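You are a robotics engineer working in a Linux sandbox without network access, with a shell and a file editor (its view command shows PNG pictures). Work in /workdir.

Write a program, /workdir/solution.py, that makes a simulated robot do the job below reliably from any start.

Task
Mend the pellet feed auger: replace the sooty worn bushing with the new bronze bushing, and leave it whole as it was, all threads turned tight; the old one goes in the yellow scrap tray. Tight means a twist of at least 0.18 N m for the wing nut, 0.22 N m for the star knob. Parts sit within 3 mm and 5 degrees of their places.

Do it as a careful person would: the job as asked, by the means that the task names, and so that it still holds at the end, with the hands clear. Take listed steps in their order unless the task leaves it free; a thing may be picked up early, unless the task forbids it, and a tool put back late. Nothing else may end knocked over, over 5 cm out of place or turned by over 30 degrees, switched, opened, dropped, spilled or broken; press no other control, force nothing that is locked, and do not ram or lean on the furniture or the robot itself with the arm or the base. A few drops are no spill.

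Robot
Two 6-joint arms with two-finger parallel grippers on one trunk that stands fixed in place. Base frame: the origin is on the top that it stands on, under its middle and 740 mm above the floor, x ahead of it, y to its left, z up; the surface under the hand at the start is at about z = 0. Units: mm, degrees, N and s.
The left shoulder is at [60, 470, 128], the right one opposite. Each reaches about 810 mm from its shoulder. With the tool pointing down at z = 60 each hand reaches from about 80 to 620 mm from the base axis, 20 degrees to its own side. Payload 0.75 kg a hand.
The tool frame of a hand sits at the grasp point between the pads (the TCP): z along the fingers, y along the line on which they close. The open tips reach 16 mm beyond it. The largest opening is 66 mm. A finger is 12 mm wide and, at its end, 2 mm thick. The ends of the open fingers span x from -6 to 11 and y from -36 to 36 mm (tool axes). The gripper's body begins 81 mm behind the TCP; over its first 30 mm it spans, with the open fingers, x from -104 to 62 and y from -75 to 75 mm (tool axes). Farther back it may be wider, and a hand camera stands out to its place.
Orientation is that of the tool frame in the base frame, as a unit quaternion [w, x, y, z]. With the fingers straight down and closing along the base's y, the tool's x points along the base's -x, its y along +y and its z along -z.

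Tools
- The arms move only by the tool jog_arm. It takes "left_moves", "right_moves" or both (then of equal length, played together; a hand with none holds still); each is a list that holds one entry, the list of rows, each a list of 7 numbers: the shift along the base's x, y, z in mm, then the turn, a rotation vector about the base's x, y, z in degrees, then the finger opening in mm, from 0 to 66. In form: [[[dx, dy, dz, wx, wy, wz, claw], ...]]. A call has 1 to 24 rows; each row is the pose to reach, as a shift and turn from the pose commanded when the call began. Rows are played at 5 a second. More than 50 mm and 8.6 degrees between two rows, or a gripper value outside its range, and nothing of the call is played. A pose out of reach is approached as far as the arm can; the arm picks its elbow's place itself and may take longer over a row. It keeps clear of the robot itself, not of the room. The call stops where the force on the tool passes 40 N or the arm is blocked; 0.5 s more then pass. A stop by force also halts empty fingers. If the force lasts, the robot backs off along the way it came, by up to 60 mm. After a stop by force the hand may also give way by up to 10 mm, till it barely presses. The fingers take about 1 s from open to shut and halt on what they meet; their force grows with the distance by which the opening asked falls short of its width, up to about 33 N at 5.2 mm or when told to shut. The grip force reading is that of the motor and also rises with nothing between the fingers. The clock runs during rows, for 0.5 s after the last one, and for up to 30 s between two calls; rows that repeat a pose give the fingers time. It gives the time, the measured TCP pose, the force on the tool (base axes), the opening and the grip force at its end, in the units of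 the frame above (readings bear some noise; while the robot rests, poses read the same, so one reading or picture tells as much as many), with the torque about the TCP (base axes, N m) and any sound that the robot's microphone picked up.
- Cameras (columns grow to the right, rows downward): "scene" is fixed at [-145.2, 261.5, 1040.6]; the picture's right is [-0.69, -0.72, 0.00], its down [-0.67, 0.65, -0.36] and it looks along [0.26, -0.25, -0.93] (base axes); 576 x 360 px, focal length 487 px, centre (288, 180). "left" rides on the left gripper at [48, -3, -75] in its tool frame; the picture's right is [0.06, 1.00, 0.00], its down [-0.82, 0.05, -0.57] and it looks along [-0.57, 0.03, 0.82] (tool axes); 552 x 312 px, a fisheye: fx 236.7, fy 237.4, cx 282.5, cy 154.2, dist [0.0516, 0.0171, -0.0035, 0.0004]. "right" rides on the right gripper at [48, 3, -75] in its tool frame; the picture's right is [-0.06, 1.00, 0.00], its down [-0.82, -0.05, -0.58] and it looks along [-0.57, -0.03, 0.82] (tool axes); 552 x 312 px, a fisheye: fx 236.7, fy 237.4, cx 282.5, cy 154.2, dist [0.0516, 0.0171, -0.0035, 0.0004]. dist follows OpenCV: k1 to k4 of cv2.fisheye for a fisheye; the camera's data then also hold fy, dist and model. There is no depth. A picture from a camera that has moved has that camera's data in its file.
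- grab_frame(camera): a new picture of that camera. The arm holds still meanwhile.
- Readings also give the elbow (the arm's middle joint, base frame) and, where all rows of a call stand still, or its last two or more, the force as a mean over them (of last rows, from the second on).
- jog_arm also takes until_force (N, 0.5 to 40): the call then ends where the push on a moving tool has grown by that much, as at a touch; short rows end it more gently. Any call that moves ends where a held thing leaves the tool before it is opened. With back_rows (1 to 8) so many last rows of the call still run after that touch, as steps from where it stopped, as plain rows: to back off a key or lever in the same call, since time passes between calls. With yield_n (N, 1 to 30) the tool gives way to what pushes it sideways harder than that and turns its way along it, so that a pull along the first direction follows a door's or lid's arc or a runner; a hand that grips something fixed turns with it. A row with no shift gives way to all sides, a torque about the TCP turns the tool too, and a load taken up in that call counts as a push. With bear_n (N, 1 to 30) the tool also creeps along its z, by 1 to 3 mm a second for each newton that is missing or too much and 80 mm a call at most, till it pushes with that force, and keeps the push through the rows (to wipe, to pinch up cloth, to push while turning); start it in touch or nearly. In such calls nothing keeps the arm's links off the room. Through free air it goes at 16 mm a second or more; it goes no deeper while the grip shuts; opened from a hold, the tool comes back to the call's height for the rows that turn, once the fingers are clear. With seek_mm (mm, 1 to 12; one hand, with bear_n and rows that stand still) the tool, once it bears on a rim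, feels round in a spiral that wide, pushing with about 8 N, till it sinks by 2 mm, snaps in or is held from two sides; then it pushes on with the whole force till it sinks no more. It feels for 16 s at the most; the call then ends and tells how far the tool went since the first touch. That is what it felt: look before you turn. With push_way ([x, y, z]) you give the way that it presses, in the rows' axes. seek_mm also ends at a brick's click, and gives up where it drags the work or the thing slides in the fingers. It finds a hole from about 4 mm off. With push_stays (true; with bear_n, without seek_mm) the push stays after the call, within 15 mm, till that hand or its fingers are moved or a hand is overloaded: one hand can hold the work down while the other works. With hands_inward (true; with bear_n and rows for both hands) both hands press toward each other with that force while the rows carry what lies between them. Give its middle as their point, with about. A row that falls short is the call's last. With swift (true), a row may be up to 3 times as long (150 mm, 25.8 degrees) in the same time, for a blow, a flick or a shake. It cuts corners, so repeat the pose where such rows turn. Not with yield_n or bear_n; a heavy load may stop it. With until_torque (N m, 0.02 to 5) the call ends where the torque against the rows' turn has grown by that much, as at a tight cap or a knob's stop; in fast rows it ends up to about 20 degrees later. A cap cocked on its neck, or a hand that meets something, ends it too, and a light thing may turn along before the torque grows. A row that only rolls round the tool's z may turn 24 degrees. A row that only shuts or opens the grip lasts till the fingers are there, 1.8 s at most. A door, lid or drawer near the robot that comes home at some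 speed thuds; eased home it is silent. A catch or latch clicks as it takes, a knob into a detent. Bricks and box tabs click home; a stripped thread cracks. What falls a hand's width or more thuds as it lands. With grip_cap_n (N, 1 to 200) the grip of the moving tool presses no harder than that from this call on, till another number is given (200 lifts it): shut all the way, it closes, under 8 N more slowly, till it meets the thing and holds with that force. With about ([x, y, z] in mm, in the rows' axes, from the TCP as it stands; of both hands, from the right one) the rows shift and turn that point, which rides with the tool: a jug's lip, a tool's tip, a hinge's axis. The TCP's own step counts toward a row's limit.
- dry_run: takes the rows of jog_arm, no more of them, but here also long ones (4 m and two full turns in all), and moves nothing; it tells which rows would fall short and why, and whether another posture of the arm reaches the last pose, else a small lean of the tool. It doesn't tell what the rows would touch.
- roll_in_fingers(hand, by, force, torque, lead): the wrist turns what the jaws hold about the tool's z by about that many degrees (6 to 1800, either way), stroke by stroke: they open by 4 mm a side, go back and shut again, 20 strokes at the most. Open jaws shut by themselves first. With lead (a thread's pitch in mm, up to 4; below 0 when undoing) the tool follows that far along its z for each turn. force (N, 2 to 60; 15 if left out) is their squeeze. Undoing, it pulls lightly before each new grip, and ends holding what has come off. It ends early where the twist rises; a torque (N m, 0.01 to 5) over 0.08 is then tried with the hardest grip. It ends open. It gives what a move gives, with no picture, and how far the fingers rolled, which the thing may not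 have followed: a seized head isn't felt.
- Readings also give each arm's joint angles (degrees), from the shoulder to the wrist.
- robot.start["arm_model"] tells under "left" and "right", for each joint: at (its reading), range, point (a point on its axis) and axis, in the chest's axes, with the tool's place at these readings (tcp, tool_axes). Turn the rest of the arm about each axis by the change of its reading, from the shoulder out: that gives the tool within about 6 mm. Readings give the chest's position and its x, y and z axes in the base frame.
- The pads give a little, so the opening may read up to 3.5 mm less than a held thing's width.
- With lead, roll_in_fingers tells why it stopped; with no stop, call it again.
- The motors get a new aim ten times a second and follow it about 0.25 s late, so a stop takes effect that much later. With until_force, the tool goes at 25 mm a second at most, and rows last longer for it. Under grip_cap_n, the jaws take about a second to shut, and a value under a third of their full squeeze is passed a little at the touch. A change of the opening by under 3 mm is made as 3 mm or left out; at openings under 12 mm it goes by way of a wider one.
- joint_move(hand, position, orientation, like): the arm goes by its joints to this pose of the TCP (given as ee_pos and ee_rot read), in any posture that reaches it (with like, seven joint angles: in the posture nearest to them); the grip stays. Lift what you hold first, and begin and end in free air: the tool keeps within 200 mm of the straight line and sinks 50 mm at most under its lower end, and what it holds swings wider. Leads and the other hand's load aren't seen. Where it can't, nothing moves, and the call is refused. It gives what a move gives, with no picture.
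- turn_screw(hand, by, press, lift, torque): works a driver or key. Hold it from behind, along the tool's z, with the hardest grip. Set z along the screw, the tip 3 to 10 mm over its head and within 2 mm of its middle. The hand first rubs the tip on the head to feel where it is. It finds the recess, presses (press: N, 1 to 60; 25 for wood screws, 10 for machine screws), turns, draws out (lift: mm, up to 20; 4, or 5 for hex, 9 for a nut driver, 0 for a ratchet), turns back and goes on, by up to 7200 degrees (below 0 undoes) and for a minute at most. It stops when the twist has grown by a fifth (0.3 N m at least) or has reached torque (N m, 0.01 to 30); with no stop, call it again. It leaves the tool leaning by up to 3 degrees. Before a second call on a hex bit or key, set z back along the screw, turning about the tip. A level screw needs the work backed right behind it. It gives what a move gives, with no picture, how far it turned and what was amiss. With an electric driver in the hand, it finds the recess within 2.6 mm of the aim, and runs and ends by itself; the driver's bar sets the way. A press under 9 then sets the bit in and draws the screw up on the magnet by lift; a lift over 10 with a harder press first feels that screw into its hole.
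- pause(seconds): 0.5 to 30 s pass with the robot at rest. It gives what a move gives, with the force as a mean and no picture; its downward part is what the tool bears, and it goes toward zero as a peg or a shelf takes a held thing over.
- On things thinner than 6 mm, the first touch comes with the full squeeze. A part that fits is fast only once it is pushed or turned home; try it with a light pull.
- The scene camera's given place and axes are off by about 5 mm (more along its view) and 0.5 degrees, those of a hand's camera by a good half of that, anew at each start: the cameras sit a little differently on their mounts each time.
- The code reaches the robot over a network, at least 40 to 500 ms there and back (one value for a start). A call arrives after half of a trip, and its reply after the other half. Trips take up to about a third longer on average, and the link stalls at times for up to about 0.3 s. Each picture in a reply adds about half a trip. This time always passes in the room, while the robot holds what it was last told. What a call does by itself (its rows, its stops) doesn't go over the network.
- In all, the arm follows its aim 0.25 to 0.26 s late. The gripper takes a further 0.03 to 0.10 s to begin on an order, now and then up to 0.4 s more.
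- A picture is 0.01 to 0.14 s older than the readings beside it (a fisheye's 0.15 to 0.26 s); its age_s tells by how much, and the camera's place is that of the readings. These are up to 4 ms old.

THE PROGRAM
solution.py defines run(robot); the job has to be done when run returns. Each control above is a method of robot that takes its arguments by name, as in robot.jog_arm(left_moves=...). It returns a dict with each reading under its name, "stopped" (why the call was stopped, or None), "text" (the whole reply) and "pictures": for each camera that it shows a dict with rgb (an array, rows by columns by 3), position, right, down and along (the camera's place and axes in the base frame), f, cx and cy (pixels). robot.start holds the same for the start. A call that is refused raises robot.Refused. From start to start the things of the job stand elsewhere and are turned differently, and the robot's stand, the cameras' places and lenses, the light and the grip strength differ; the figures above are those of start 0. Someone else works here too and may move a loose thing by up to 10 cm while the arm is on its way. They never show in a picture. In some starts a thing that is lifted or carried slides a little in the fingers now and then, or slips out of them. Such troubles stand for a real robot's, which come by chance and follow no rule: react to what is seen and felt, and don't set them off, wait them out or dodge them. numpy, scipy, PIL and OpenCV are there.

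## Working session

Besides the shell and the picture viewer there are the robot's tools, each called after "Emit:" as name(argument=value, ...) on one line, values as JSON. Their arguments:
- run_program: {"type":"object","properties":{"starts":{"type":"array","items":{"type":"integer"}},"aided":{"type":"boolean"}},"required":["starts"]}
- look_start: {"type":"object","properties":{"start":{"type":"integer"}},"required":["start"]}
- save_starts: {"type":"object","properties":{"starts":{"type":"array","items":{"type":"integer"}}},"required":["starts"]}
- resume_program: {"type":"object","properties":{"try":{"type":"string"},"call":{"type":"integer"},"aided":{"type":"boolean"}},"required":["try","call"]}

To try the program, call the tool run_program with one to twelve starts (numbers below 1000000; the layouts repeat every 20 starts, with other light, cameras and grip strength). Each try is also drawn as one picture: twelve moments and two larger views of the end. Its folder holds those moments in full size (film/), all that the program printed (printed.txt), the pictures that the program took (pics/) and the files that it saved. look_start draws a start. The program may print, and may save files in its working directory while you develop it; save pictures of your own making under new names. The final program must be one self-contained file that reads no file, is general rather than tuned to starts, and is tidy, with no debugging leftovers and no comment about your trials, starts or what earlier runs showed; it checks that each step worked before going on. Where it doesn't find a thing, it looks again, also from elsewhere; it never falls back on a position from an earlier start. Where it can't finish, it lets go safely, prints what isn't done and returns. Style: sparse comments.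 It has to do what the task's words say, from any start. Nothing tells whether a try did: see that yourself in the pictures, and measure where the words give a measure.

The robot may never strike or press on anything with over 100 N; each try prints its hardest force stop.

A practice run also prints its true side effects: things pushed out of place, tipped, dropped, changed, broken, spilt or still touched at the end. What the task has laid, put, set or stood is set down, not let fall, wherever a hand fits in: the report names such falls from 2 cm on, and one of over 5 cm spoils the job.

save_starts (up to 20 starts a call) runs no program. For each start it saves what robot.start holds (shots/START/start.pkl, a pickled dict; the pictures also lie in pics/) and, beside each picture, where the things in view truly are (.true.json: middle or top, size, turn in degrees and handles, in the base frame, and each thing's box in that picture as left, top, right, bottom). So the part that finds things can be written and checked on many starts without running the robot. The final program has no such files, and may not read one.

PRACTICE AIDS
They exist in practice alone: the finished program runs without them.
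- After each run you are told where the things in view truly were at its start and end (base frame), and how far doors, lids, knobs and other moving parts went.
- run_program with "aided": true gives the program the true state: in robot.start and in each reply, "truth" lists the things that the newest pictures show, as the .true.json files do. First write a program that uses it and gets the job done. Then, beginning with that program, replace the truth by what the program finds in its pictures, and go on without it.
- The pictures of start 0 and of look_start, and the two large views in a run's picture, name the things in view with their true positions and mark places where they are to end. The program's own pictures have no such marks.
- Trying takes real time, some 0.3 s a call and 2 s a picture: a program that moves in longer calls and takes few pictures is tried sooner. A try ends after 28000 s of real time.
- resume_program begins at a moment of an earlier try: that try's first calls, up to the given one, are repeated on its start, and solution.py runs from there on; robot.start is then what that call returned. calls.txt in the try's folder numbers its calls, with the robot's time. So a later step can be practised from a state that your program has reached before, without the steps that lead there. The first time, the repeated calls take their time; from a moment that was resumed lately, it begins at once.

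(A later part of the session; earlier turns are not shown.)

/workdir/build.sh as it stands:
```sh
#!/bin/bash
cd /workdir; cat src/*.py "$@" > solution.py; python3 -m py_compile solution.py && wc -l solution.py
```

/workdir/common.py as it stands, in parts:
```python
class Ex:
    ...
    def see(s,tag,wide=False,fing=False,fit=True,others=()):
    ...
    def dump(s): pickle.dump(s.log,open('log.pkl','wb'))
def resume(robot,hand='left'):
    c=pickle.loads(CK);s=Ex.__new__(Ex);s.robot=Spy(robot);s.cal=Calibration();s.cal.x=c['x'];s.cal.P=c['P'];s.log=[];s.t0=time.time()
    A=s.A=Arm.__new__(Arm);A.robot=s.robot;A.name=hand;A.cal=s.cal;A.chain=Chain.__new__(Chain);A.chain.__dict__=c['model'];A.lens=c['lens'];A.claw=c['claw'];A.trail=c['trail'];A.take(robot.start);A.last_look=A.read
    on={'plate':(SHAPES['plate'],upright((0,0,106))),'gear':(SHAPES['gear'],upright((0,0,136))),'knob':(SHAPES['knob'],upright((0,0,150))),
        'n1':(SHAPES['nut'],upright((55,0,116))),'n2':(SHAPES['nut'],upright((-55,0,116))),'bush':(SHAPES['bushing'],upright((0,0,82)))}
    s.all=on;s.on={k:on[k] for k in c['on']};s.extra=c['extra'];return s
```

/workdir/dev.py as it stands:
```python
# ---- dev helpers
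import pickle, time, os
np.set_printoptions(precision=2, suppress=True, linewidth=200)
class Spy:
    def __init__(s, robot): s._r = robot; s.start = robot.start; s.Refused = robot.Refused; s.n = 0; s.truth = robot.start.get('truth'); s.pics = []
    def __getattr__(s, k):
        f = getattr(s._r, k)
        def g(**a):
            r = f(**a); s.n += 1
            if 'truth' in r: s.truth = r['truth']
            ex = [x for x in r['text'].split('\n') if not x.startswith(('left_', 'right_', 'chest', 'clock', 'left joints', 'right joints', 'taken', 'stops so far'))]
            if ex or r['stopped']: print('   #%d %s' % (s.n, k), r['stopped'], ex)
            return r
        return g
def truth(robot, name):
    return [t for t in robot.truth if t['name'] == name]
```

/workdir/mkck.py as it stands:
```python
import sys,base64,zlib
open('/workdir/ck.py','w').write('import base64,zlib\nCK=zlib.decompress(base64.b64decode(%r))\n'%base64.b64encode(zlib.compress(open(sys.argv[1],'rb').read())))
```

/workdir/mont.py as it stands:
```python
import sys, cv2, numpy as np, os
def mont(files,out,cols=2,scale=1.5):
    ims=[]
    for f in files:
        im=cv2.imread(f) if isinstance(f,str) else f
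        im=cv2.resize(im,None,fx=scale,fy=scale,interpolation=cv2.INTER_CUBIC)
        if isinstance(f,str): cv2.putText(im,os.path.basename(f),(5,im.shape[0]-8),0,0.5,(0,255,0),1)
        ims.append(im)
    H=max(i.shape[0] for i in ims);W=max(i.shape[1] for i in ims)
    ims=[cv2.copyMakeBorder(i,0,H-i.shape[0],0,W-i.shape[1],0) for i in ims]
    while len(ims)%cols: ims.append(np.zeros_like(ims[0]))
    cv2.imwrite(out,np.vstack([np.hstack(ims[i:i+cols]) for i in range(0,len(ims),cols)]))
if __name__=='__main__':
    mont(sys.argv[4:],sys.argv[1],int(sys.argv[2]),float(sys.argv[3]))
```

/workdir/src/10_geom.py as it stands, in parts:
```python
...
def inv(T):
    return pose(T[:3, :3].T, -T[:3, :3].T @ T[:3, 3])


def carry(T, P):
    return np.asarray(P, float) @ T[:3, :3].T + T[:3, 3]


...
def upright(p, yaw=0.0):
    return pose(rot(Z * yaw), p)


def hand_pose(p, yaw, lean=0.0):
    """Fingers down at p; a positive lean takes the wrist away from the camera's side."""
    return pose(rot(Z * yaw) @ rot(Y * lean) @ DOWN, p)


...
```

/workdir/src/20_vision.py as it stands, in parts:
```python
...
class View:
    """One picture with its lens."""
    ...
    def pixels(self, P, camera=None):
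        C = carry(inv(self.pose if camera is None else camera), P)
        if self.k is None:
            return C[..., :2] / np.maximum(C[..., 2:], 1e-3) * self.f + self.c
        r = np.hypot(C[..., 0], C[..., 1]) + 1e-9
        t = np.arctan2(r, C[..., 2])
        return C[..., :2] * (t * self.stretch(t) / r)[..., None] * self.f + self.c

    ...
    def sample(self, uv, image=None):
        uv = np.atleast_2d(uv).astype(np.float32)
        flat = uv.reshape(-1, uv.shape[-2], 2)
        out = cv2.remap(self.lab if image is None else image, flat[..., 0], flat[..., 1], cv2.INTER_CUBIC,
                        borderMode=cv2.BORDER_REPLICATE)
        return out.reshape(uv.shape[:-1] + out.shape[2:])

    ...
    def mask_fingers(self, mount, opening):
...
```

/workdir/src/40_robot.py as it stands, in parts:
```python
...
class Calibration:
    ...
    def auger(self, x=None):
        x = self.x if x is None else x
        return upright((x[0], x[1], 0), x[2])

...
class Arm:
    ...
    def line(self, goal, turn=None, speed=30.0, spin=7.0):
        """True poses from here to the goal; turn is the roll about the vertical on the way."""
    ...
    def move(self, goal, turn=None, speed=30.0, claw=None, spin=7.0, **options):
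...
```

```bash
cd /workdir; head -30 runs/010_start3/printed.txt | cut -c1-330; head -3 runs/010_start3/calls.txt; tail -2 runs/010_start3/calls.txt; python3 - <<'E'
import pickle,cv2,numpy as np
from mont import mont
L=pickle.load(open('runs/010_start3/log.pkl','rb'))
out=[]
for i in (0,1,2,3,5,6,7,10,11,14,16,19):
    im=L[i]['rgb'][:,:,::-1].copy();cv2.putText(im,f"{i} {L[i]['tag']}",(3,300),0,.6,(0,255,0),1);out.append(im)
mont(out,'/tmp/a.png',3,1.1)
E
```

```text
['stopped', 'text', 'clock', 'left_ee_pos', 'left_ee_rot', 'left_force', 'left_torque', 'left_opening', 'left_grip_force', 'left_joint angles', 'left_elbow', 'right_ee_pos', 'right_ee_rot', 'right_force', 'right_torque', 'right_opening', 'right_grip_force', 'right_joint angles', 'right_elbow', "left joints allow a turn about the
2 pic 0 high None True (0.72, 397) corr [-0.16  0.19 -0.48  0.02  0.15 -0.07] tool [284.3  109.49 211.74] op 66.1
4 pic 1 above plate None False (0.48, 349) corr [0. 0. 0. 0. 0. 0.] tool [280.38 110.66 153.13] op 66.1
10 plate t 557.8 5 tool [283.65 111.36 119.9 ] -90.1 tilt [-0.38 -0.12] op 39.5 gf 33.1 F [ 4.7 -7.6 -0.2] [ 0.05 -0.02  0.01]
11 pic 2 plate None True (0.7, 203) corr [ 0.39 -0.58 -0.87  0.    0.02 -0.18] tool [283.66 111.33 119.08] op 39.5
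12 lift t 559.6 7 tool [284.47 111.73 138.17] -89.9 tilt [-0.2   0.05] op 39.5 gf 33.1 F [ 1.7 -3.  -7.2] [-0.28 -0.1   0.02]
     TRUTH [('retainer plate', [285.0, 111.0, 130.0], -89.0, 0)]
13 lift t 561.2 8 tool [285.96 111.14 160.21] -90.0 tilt [0.13 0.05] op 39.5 gf 32.9 F [ 1.6 -2.5 -7.3] [-0.3  -0.1  -0.01]
     TRUTH [('retainer plate', [286.0, 110.0, 152.0], -89.0, 0)]
14 lift t 562.7 9 tool [284.5  109.79 180.64] -89.9 tilt [-0.01  0.06] op 39.5 gf 33.3 F [ 1.1 -2.9 -7. ] [-0.29 -0.08  0.01]
     TRUTH [('retainer plate', [285.0, 109.0, 172.0], -89.0, 0)]
16 pic 3 plate lifted None None False corr [0. 0. 0. 0. 0. 0.] tool [284.99 108.97 217.29] op 39.5
20 pic 4 plate low None None False corr [0. 0. 0. 0. 0. 0.] tool [379.35 280.93  23.88] op 39.5
20 low t 569.3 15 tool [379.6  280.78  24.  ] -89.8 tilt [0.08 0.17] op 39.5 gf 32.7 F [-7.1  3.7  0.5] [ 0.   -0.01  0.01]
21 down t 570.5 15 tool [380.23 279.72  17.47] -89.9 tilt [-0.43 -0.02] op 39.5 gf 33.4 F [-2.8  1.9  5.3] [ 0.26  0.16 -0.06]
22 down t 571.3 16 tool [380.32 279.61  17.42] -89.7 tilt [-0.02 -0.27] op 39.8 gf 32.5 F [ 4.  -0.4  5.9] [0.25 0.59 0.05]
26 pic 5 plate parked None None False corr [0. 0. 0. 0. 0. 0.] tool [381.12 279.57  35.42] op 65.8
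28 pic 6 plate parked None None False corr [0. 0. 0. 0. 0. 0.] tool [381.02 279.52  74.13] op 65.8
     TRUTH [('retainer plate', [383.0, 277.0, 5.0], -90.0, 0)]
CHECKPOINT plate 29
31 pic 7 bare None True (0.65, 338) corr [-0.13  0.42  0.22  0.07  0.07 -0.15] tool [283.63 112.73 190.35] op 65.8
33 pic 8 bare None True (0.88, 291) corr [ 0.15  0.09 -0.57 -0.   -0.    0.08] tool [285.52 110.56 181.7 ] op 65.8
35 pic 9 bare None True (0.72, 282) corr [ 0.19 -0.27 -0.46  0.04 -0.05  0.11] tool [284.59 111.3  181.81] op 65.8
37 pic 10 bare None False (0.53, 249) corr [0. 0. 0. 0. 0. 0.] tool [282.07 112.64 154.93] op 65.8
41 bush t 589.1 27 tool [284.53 111.11 112.91] -89.8 tilt [-0.04  0.18] op 33.0 gf 32.5 F [-0.5  0.8  2.2] [0.14 0.08 0.01]
42 pic 11 bush None True (0.93, 110) corr [ 0.36 -0.34 -0.7   0.01 -0.   -0.11] tool [283.99 111.24 112.  ] op 33.0
43 lift t 590.9 29 tool [284.66 110.77 125.83] -90.0 tilt [-0.34  0.68] op 33.0 gf 32.9 F [ 1.6 -2.7 -6.6] [-0.21 -0.24 -0.02]
     TRUTH [('sooty worn bushing', [285.0, 110.0, 107.0], -90.0, 1)]
44 lift t 592.6 30 tool [284.86 110.47 153.5 ] -89.9 tilt [ 0.22 -0.05] op 33.0 gf 33.5 F [ 0.5 -0.9 -5.6] [-0.21 -0.19 -0.02]
     TRUTH [('sooty worn bushing', [285.0, 110.0, 135.0], -90.0, 0)]
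1 1.3 s jog_arm
2 1.4 s grab_frame
3 3.3 s jog_arm
495 617.8 s grab_frame
496 619.1 s jog_arm
```

View /tmp/a.png

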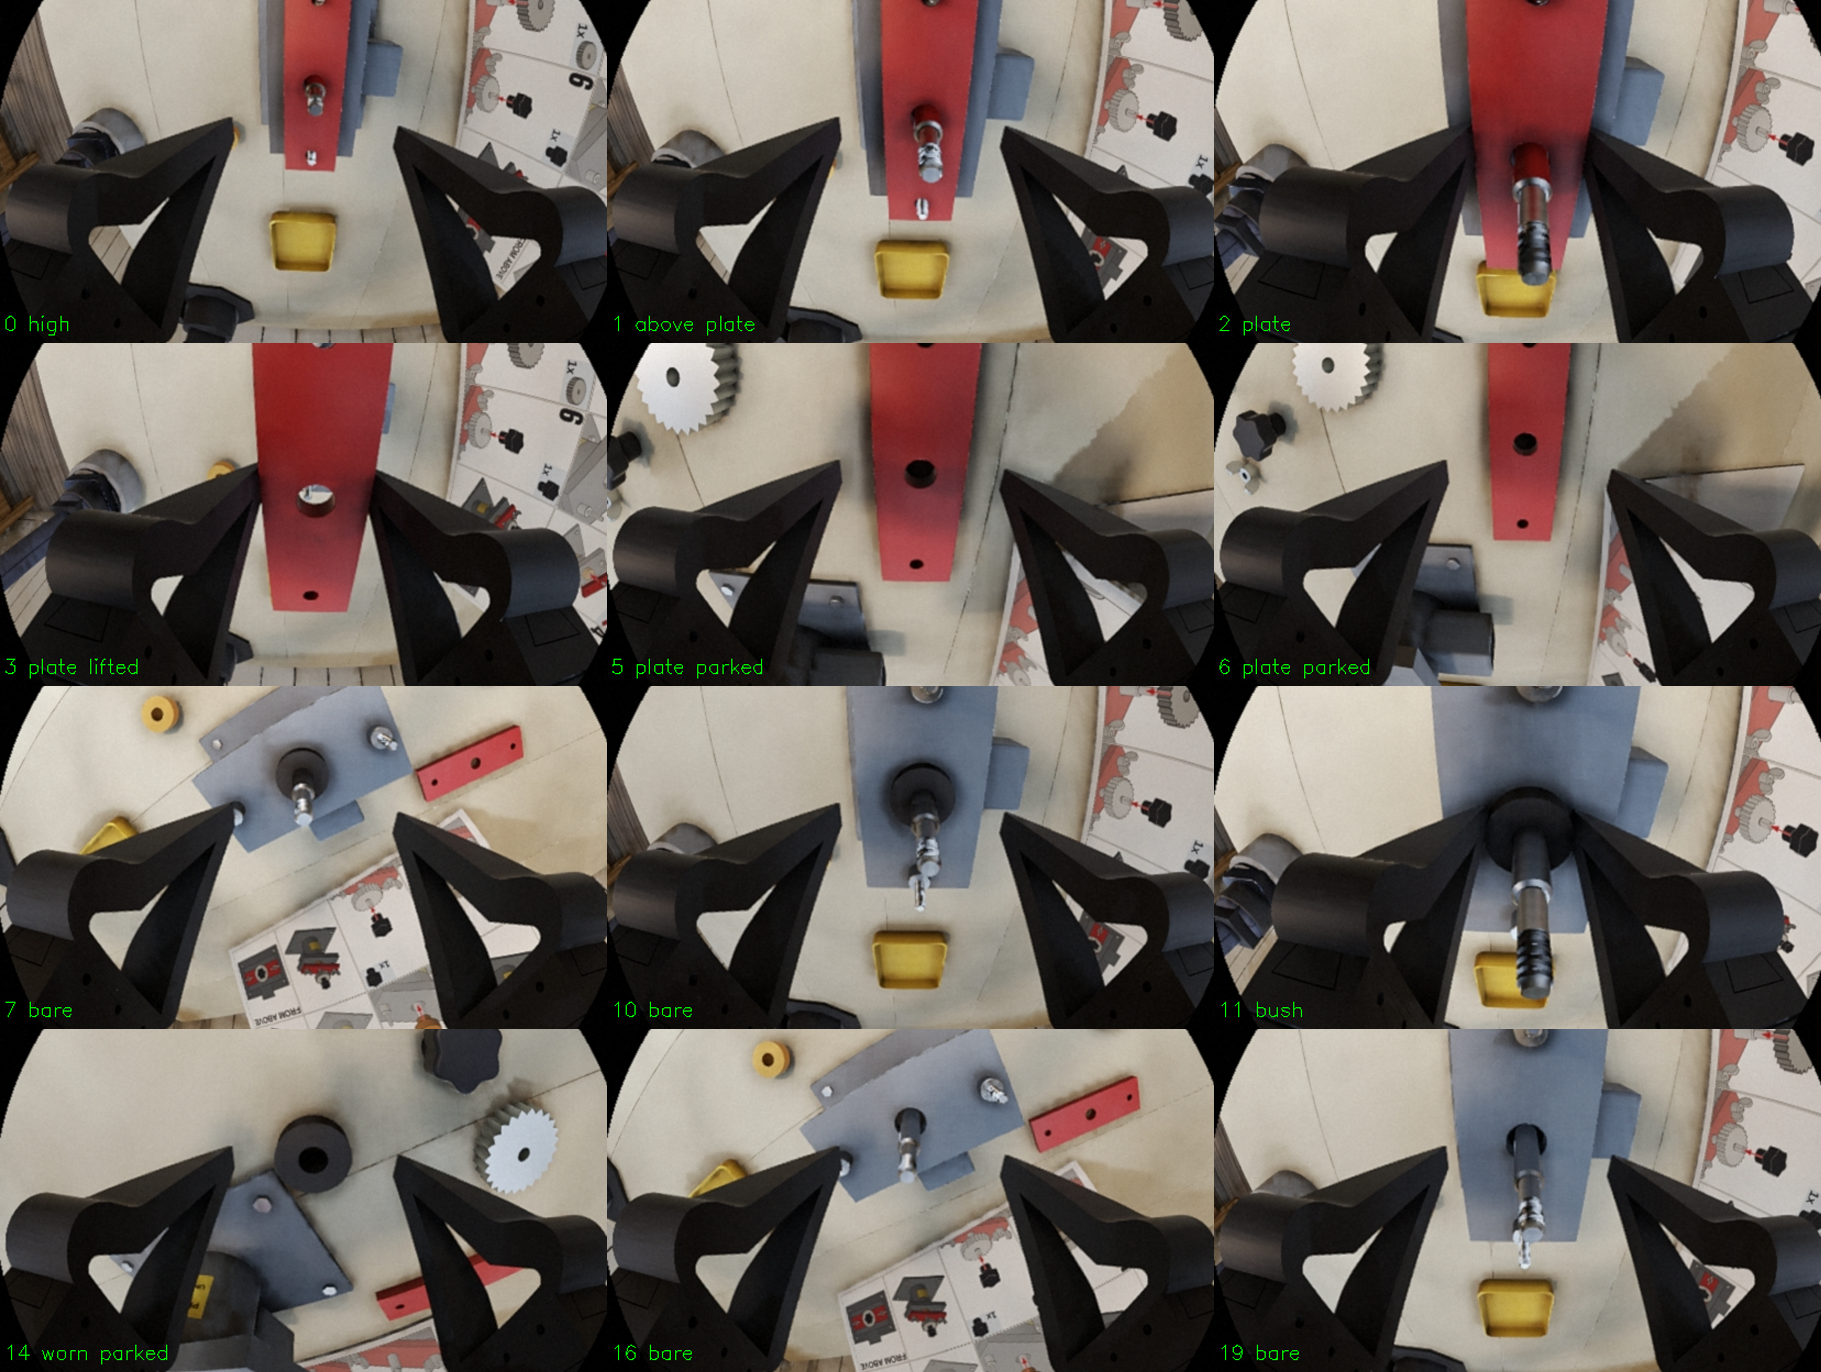

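```bash
cd /workdir; python3 - <<'E'
import pickle,cv2,numpy as np
from mont import mont
L=pickle.load(open('runs/010_start3/log.pkl','rb'));M=pickle.load(open('runs/009_start3/log.pkl','rb'))
out=[]
def crop(L,i,x,y,r=30):
    im=cv2.getRectSubPix(L[i]['rgb'][:,:,::-1].copy(),(2*r,2*r),(x,y));im=cv2.resize(im,(400,400),interpolation=cv2.INTER_CUBIC)
    im=(255*(im/255.)**0.7).astype(np.uint8);cv2.putText(im,f"{i} {L[i]['tag']}",(3,390),0,.6,(0,255,0),1);out.append(im)
crop(L,6,40,90,45);crop(L,14,420,30,50);crop(L,14,285,115,45);crop(L,16,272,100,45)
crop(L,16,350,55,25);crop(L,19,285,180,45);crop(L,11,285,220,70);crop(L,5,280,270,70)
crop(M,20,288,130,35);crop(M,21,285,100,30);crop(M,17,285,140,45);crop(M,11,390,75,40)
crop(M,8,287,115,45);crop(M,7,287,140,55);crop(M,14,284,125,70);crop(M,26,288,130,35)
mont(out,'/tmp/a.png',4,1)
E
```

```text
(no output)
```

View /tmp/a.png

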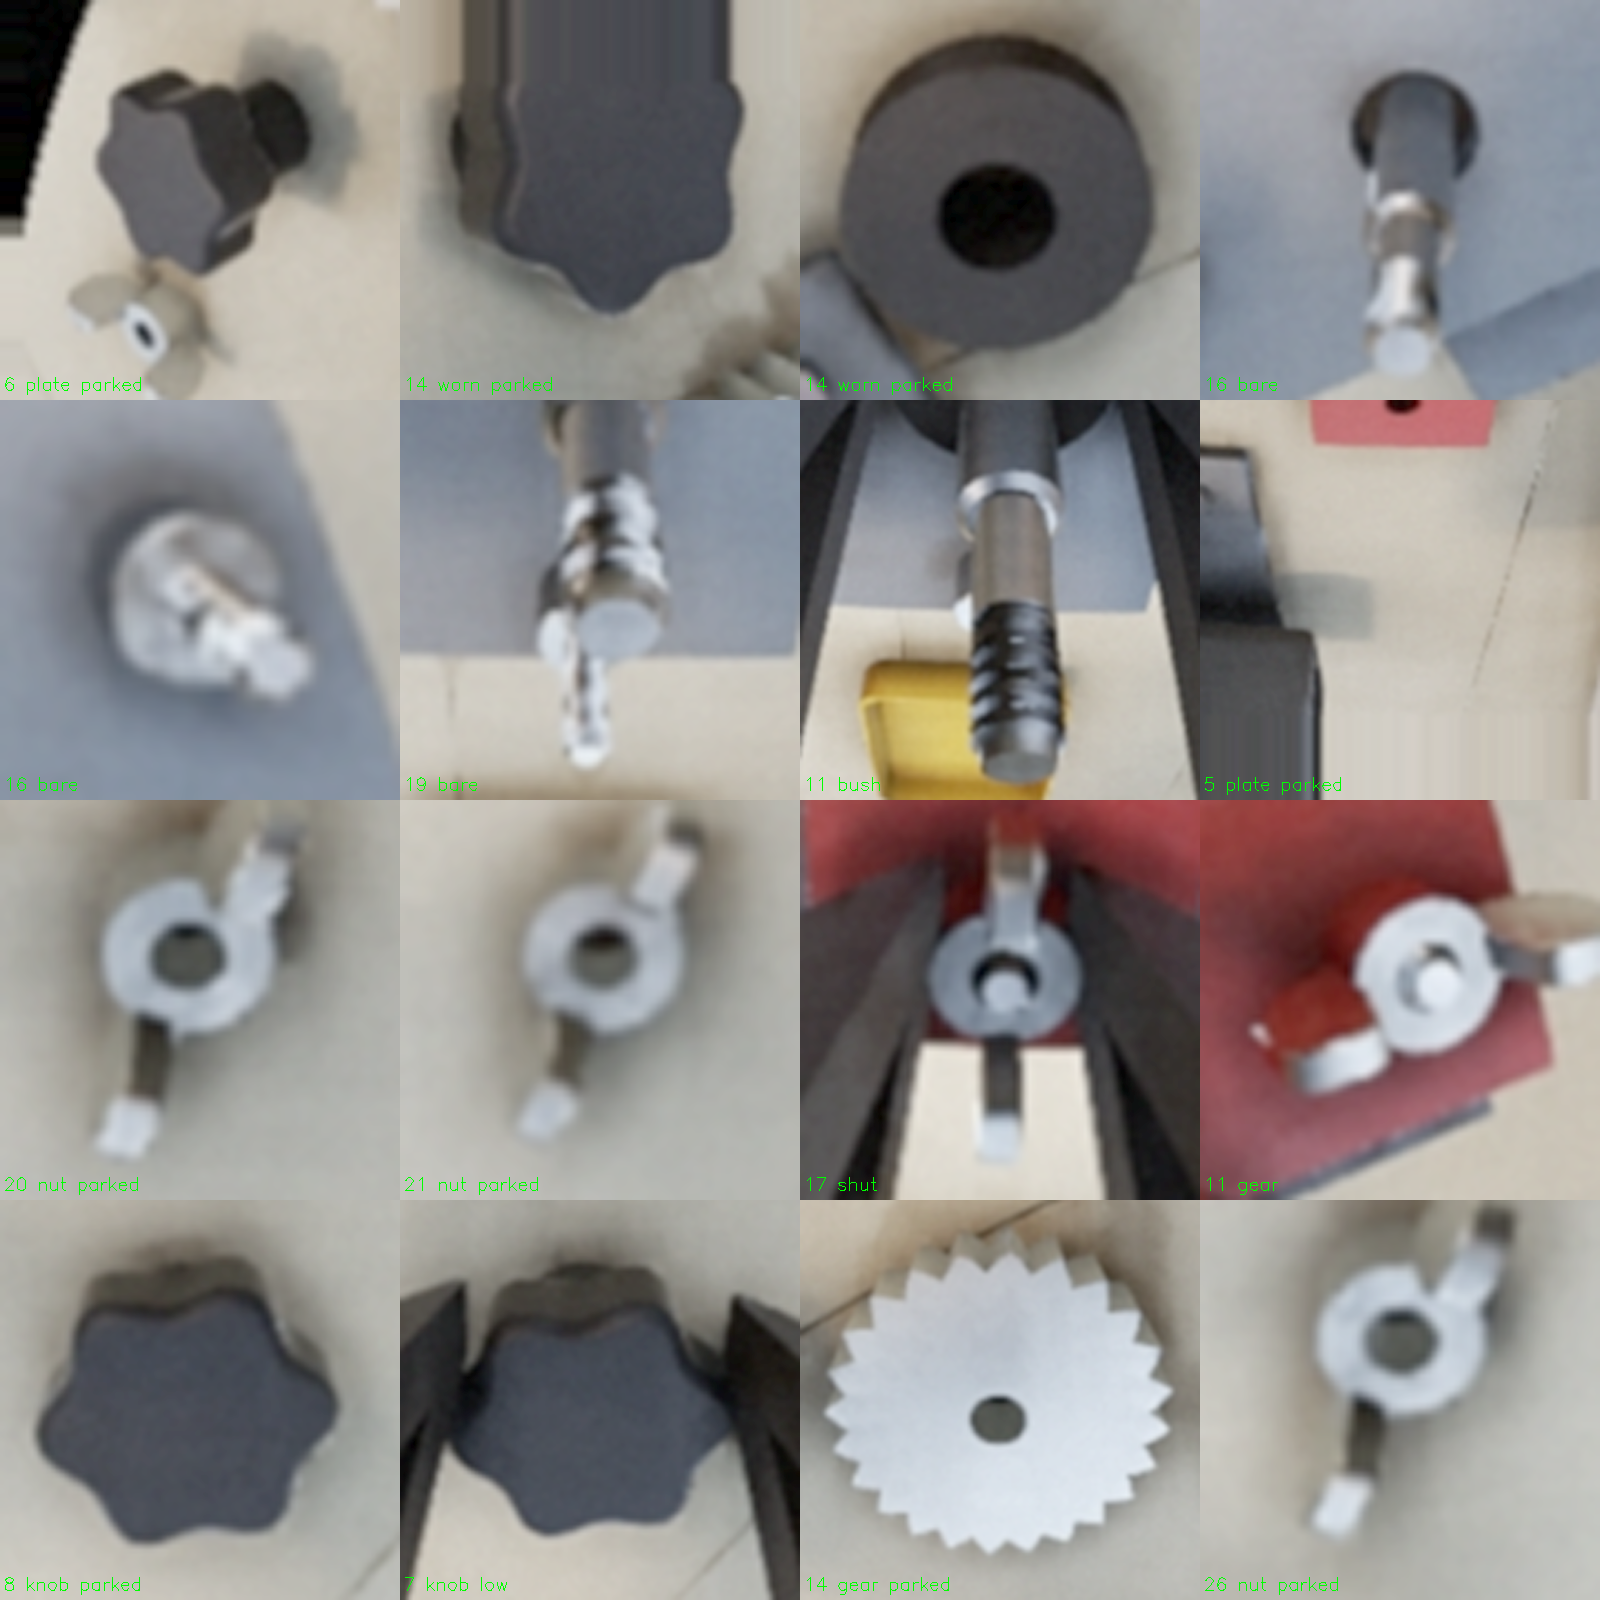

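```bash
cd /workdir; cat > lib.py <<'E'
import glob,pickle,json,sys
exec(''.join(open(f).read() for f in sorted(glob.glob('/workdir/src/*.py'))))
from mont import mont
np.set_printoptions(precision=2, suppress=True, linewidth=200)
def logview(e):
    v=View.__new__(View);v.rgb=e['rgb'];v.height,v.width=v.rgb.shape[:2];v.f=e['f'];v.c=e['c'];v.k=e['k'];v.pose=v.read=e['pose'];v.tool=e['tool'];v.opening=e['op']
    v.lab=cv2.GaussianBlur(cv2.cvtColor(v.rgb.astype(np.float32)/255,cv2.COLOR_RGB2LAB),(0,0),0.6);v.mask_fingers(inv(v.tool)@v.pose,v.opening);return v
def load(run): return pickle.load(open(glob.glob(f'/workdir/runs/{run}*/log.pkl')[0],'rb'))
def ortho(v,T,half,px=400):
    g=(np.arange(px)+.5)/px*2*half-half;P=np.stack([*np.meshgrid(g,-g),np.zeros((px,px))],-1)
    return v.sample(v.pixels(carry(T,P)),v.rgb)[:,:,::-1].copy()
E
python3 - <<'E'
from lib import *
L=load('010');M=load('009');out=[]
def o(L,i,p,half,yaw=0):
    v=logview(L[i]);im=ortho(v,upright(p,yaw),half,500);im=(255*(im/255.)**0.7).astype(np.uint8)
    for k in np.arange(-100,100,5):
        x=int((k+half)/2/half*500);cv2.line(im,(x,0),(x,8),(0,0,255));cv2.line(im,(0,x),(8,x),(0,0,255))
    cv2.putText(im,f"{i} {L[i]['tag']} +-{half}",(3,490),0,.6,(0,255,0),1);out.append(im)
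o(M,8,(202,298,29),25);o(M,14,(272,329,14),35);o(M,20,(151,260,10),20);o(L,14,(221,221,24),25)
o(L,5,(381,279,10),75);o(L,17,(285,110,94),25);o(L,18,(285,110,94),25);o(L,3,(285,109,213),25)
mont(out,'/tmp/a.png',4,1)
E
```

```text
(no output)
```

View /tmp/a.png

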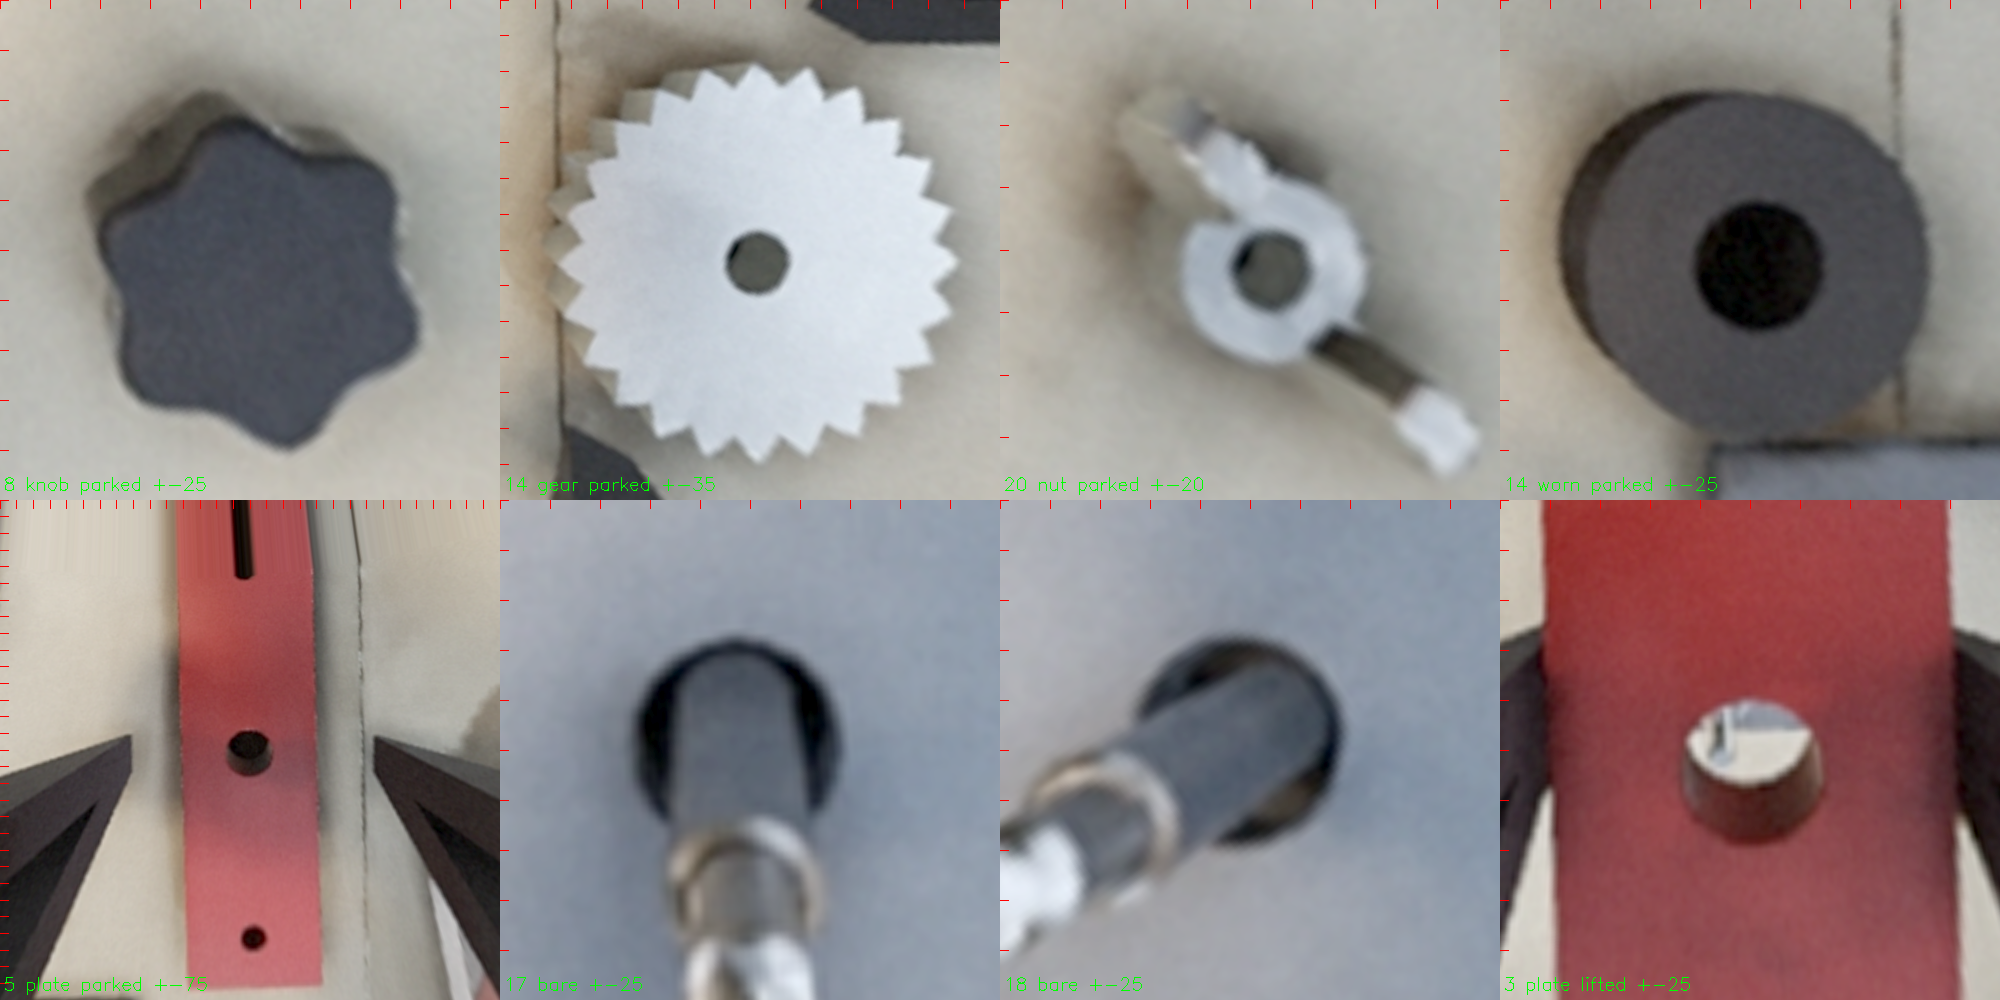

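```bash
cd /workdir; cat > exp3.py <<'E'
def run(robot):
    s=resume(robot);A=s.A
    try:
        def at(p,yaw,lean=0,tag='x'):
            A.move(hand_pose(p,yaw,lean),spin=20);s.see(tag,fit=False)
        A.move(hand_pose((153,261,215),-52))
        for yaw in (-142,-97,-52,-7,38):
            at(np.array((153,261,52)),yaw,0,'nut')
        for yaw in (38,-52):
            at(np.array((153,261,45)),yaw,25,'nut lean')
        at((153,261,90),-52)
        at((204,296,90),-90)
        for yaw in (-150,-90,-30): at((204,296,60),yaw,0,'knob')
        at((204,296,60),0,25,'knob lean')
        at((222,221,90),0)
        at((222,221,50),0,25,'bush lean')
        A.move(hand_pose((222,221,215),0));c=s.cal.auger()[:3,3]
        for yaw,lean in ((0,25),(20,25),(-20,25)):
            A.move(hand_pose(c+(0,0,195),yaw,lean),spin=20);s.see('auger lean')
        A.move(hand_pose(c+(0,55,195),0,0));A.move(hand_pose(c+(0,55,150),0,0));s.see('stud')
        A.move(hand_pose(c+(0,55,150),0,20));s.see('stud')
        A.move(hand_pose(c+(0,55,215),0,0))
    finally: s.dump()
E
python3 mkck.py runs/010_start3/ck_bush.pkl; ./build.sh dev.py ck.py common.py exp3.py
```

```text
632 solution.py
```

Emit:
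resume_program(try="010_start3", call=496, aided=true)

```text
start 3: the program ran to its end; ended at 656 s after 44 calls; force stops 1, the hardest at 40 N; side effects: none; picture: runs/011_start3/film.png
truly, at the start (base frame, mm): new bronze bushing middle [182.0, 14.0, 12.0], turned 159.0 degrees; retainer plate middle [285.0, 110.0, 111.0], turned -90.0 degrees; drive gear middle [285.0, 110.0, 143.0], turned -90.0 degrees; wing nut middle [285.0, 165.0, 126.0], turned -90.0 degrees; wing nut middle [285.0, 55.0, 126.0], turned -90.0 degrees; star knob middle [285.0, 110.0, 164.0], turned -90.0 degrees; sooty worn bushing middle [285.0, 110.0, 94.0], turned -90.0 degrees; yellow scrap tray inside top [280.0, -180.0, 4.0], turned -90.0 degrees; yellow scrap tray middle [280.0, -180.0, 13.0], turned -90.0 degrees; leaflet middle [567.0, 61.0, 133.0], turned -80.0 degrees
truly, at the end (base frame, mm): new bronze bushing middle [182.0, 14.0, 12.0], turned 159.0 degrees; retainer plate middle [383.0, 277.0, 5.0], turned -90.0 degrees; drive gear middle [274.0, 328.0, 7.0], turned -90.0 degrees; wing nut middle [155.0, 340.0, 10.0], turned -53.0 degrees; wing nut middle [153.0, 261.0, 10.0], turned -52.0 degrees; star knob middle [204.0, 296.0, 15.0], turned 160.0 degrees; sooty worn bushing middle [222.0, 221.0, 12.0], turned -30.0 degrees; yellow scrap tray inside top [280.0, -180.0, 4.0], turned -90.0 degrees; leaflet middle [567.0, 61.0, 133.0], turned -80.0 degrees; yellow scrap tray middle [280.0, -180.0, 13.0], turned -90.0 degrees
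3 pic 0 nut None None False corr [0. 0. 0. 0. 0. 0.] tool [150.57 264.95  52.45] op 66.1
5 pic 1 nut None None False corr [0. 0. 0. 0. 0. 0.] tool [153.25 259.18  49.51] op 66.1
7 pic 2 nut None None False corr [0. 0. 0. 0. 0. 0.] tool [153.37 260.83  51.52] op 66.1
9 pic 3 nut None None False corr [0. 0. 0. 0. 0. 0.] tool [153.57 260.03  52.08] op 66.1
11 pic 4 nut None None False corr [0. 0. 0. 0. 0. 0.] tool [152.8  260.38  51.33] op 66.1
13 pic 5 nut lean None None False corr [0. 0. 0. 0. 0. 0.] tool [152.73 262.13  45.75] op 66.1
   #14 jog_arm stopped in row 5 (left hand): the force on the tool passed its limit at 40 N (the readings are from after the stop); the commanded pose is now the measured one ['stopped in row 5 (left hand): the force on the tool passed its limit at 40 N (the readings are from after the stop); the commanded pose is now the measured one']
15 pic 6 nut lean None None False corr [0. 0. 0. 0. 0. 0.] tool [160.88 274.94  49.21] op 66.1
17 pic 7 x None None False corr [0. 0. 0. 0. 0. 0.] tool [152.65 261.3   87.13] op 66.1
19 pic 8 x None None False corr [0. 0. 0. 0. 0. 0.] tool [204.78 296.76  88.75] op 66.1
21 pic 9 knob None None False corr [0. 0. 0. 0. 0. 0.] tool [202.03 296.52  62.36] op 66.1
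23 pic 10 knob None None False corr [0. 0. 0. 0. 0. 0.] tool [203.22 297.16  59.24] op 66.1
25 pic 11 knob None None False corr [0. 0. 0. 0. 0. 0.] tool [203.51 295.15  60.29] op 66.1
27 pic 12 knob lean None None False corr [0. 0. 0. 0. 0. 0.] tool [203.93 295.59  60.81] op 66.1
29 pic 13 x None None False corr [0. 0. 0. 0. 0. 0.] tool [219.82 221.01  87.  ] op 66.1
31 pic 14 bush lean None None False corr [0. 0. 0. 0. 0. 0.] tool [216.38 215.43  68.31] op 64.4
34 pic 15 auger lean None True (0.64, 321) corr [ 0.69  0.69 -0.19  0.2  -0.23  0.13] tool [286.08 110.41 195.54] op 66.1
36 pic 16 auger lean None True (0.81, 304) corr [-0.28 -0.47 -0.11 -0.07 -0.03 -0.15] tool [286.09 108.52 189.65] op 66.1
38 pic 17 auger lean None True (0.63, 311) corr [-0.39 -0.19 -0.13 -0.07  0.08 -0.08] tool [281.53 110.51 198.48] op 66.1
41 pic 18 stud None True (0.62, 317) corr [ 0.03 -0.26  0.98 -0.05 -0.03 -0.14] tool [283.97 166.52 153.69] op 66.1
43 pic 19 stud None True (0.56, 318) corr [ 0.48 -0.15 -0.14 -0.06 -0.06 -0.03] tool [284.13 166.99 149.48] op 66.1
```

```bash
cd /workdir; python3 - <<'E'
from lib import *
L=load('011');out=[]
def crop(i,p,r):
    v=logview(L[i]);x,y=v.pixels(np.array(p,float))
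    im=cv2.getRectSubPix(L[i]['rgb'][:,:,::-1].copy(),(2*r,2*r),(x,y));im=cv2.resize(im,(400,400),interpolation=cv2.INTER_CUBIC)
    im=(255*(im/255.)**0.8).astype(np.uint8);cv2.putText(im,f"{i} {L[i]['tag']}",(3,390),0,.6,(0,255,0),1);out.append(im)
for i in range(8): crop(i,(152,261,10),40)
for i in (9,10,11,12): crop(i,(203,297,18),50)
crop(14,(221,221,12),50);crop(16,(285,110,135),70);crop(18,(285,165,112),45);crop(19,(285,165,112),45)
mont(out,'/tmp/a.png',4,1)
E
```

```text
(no output)
```

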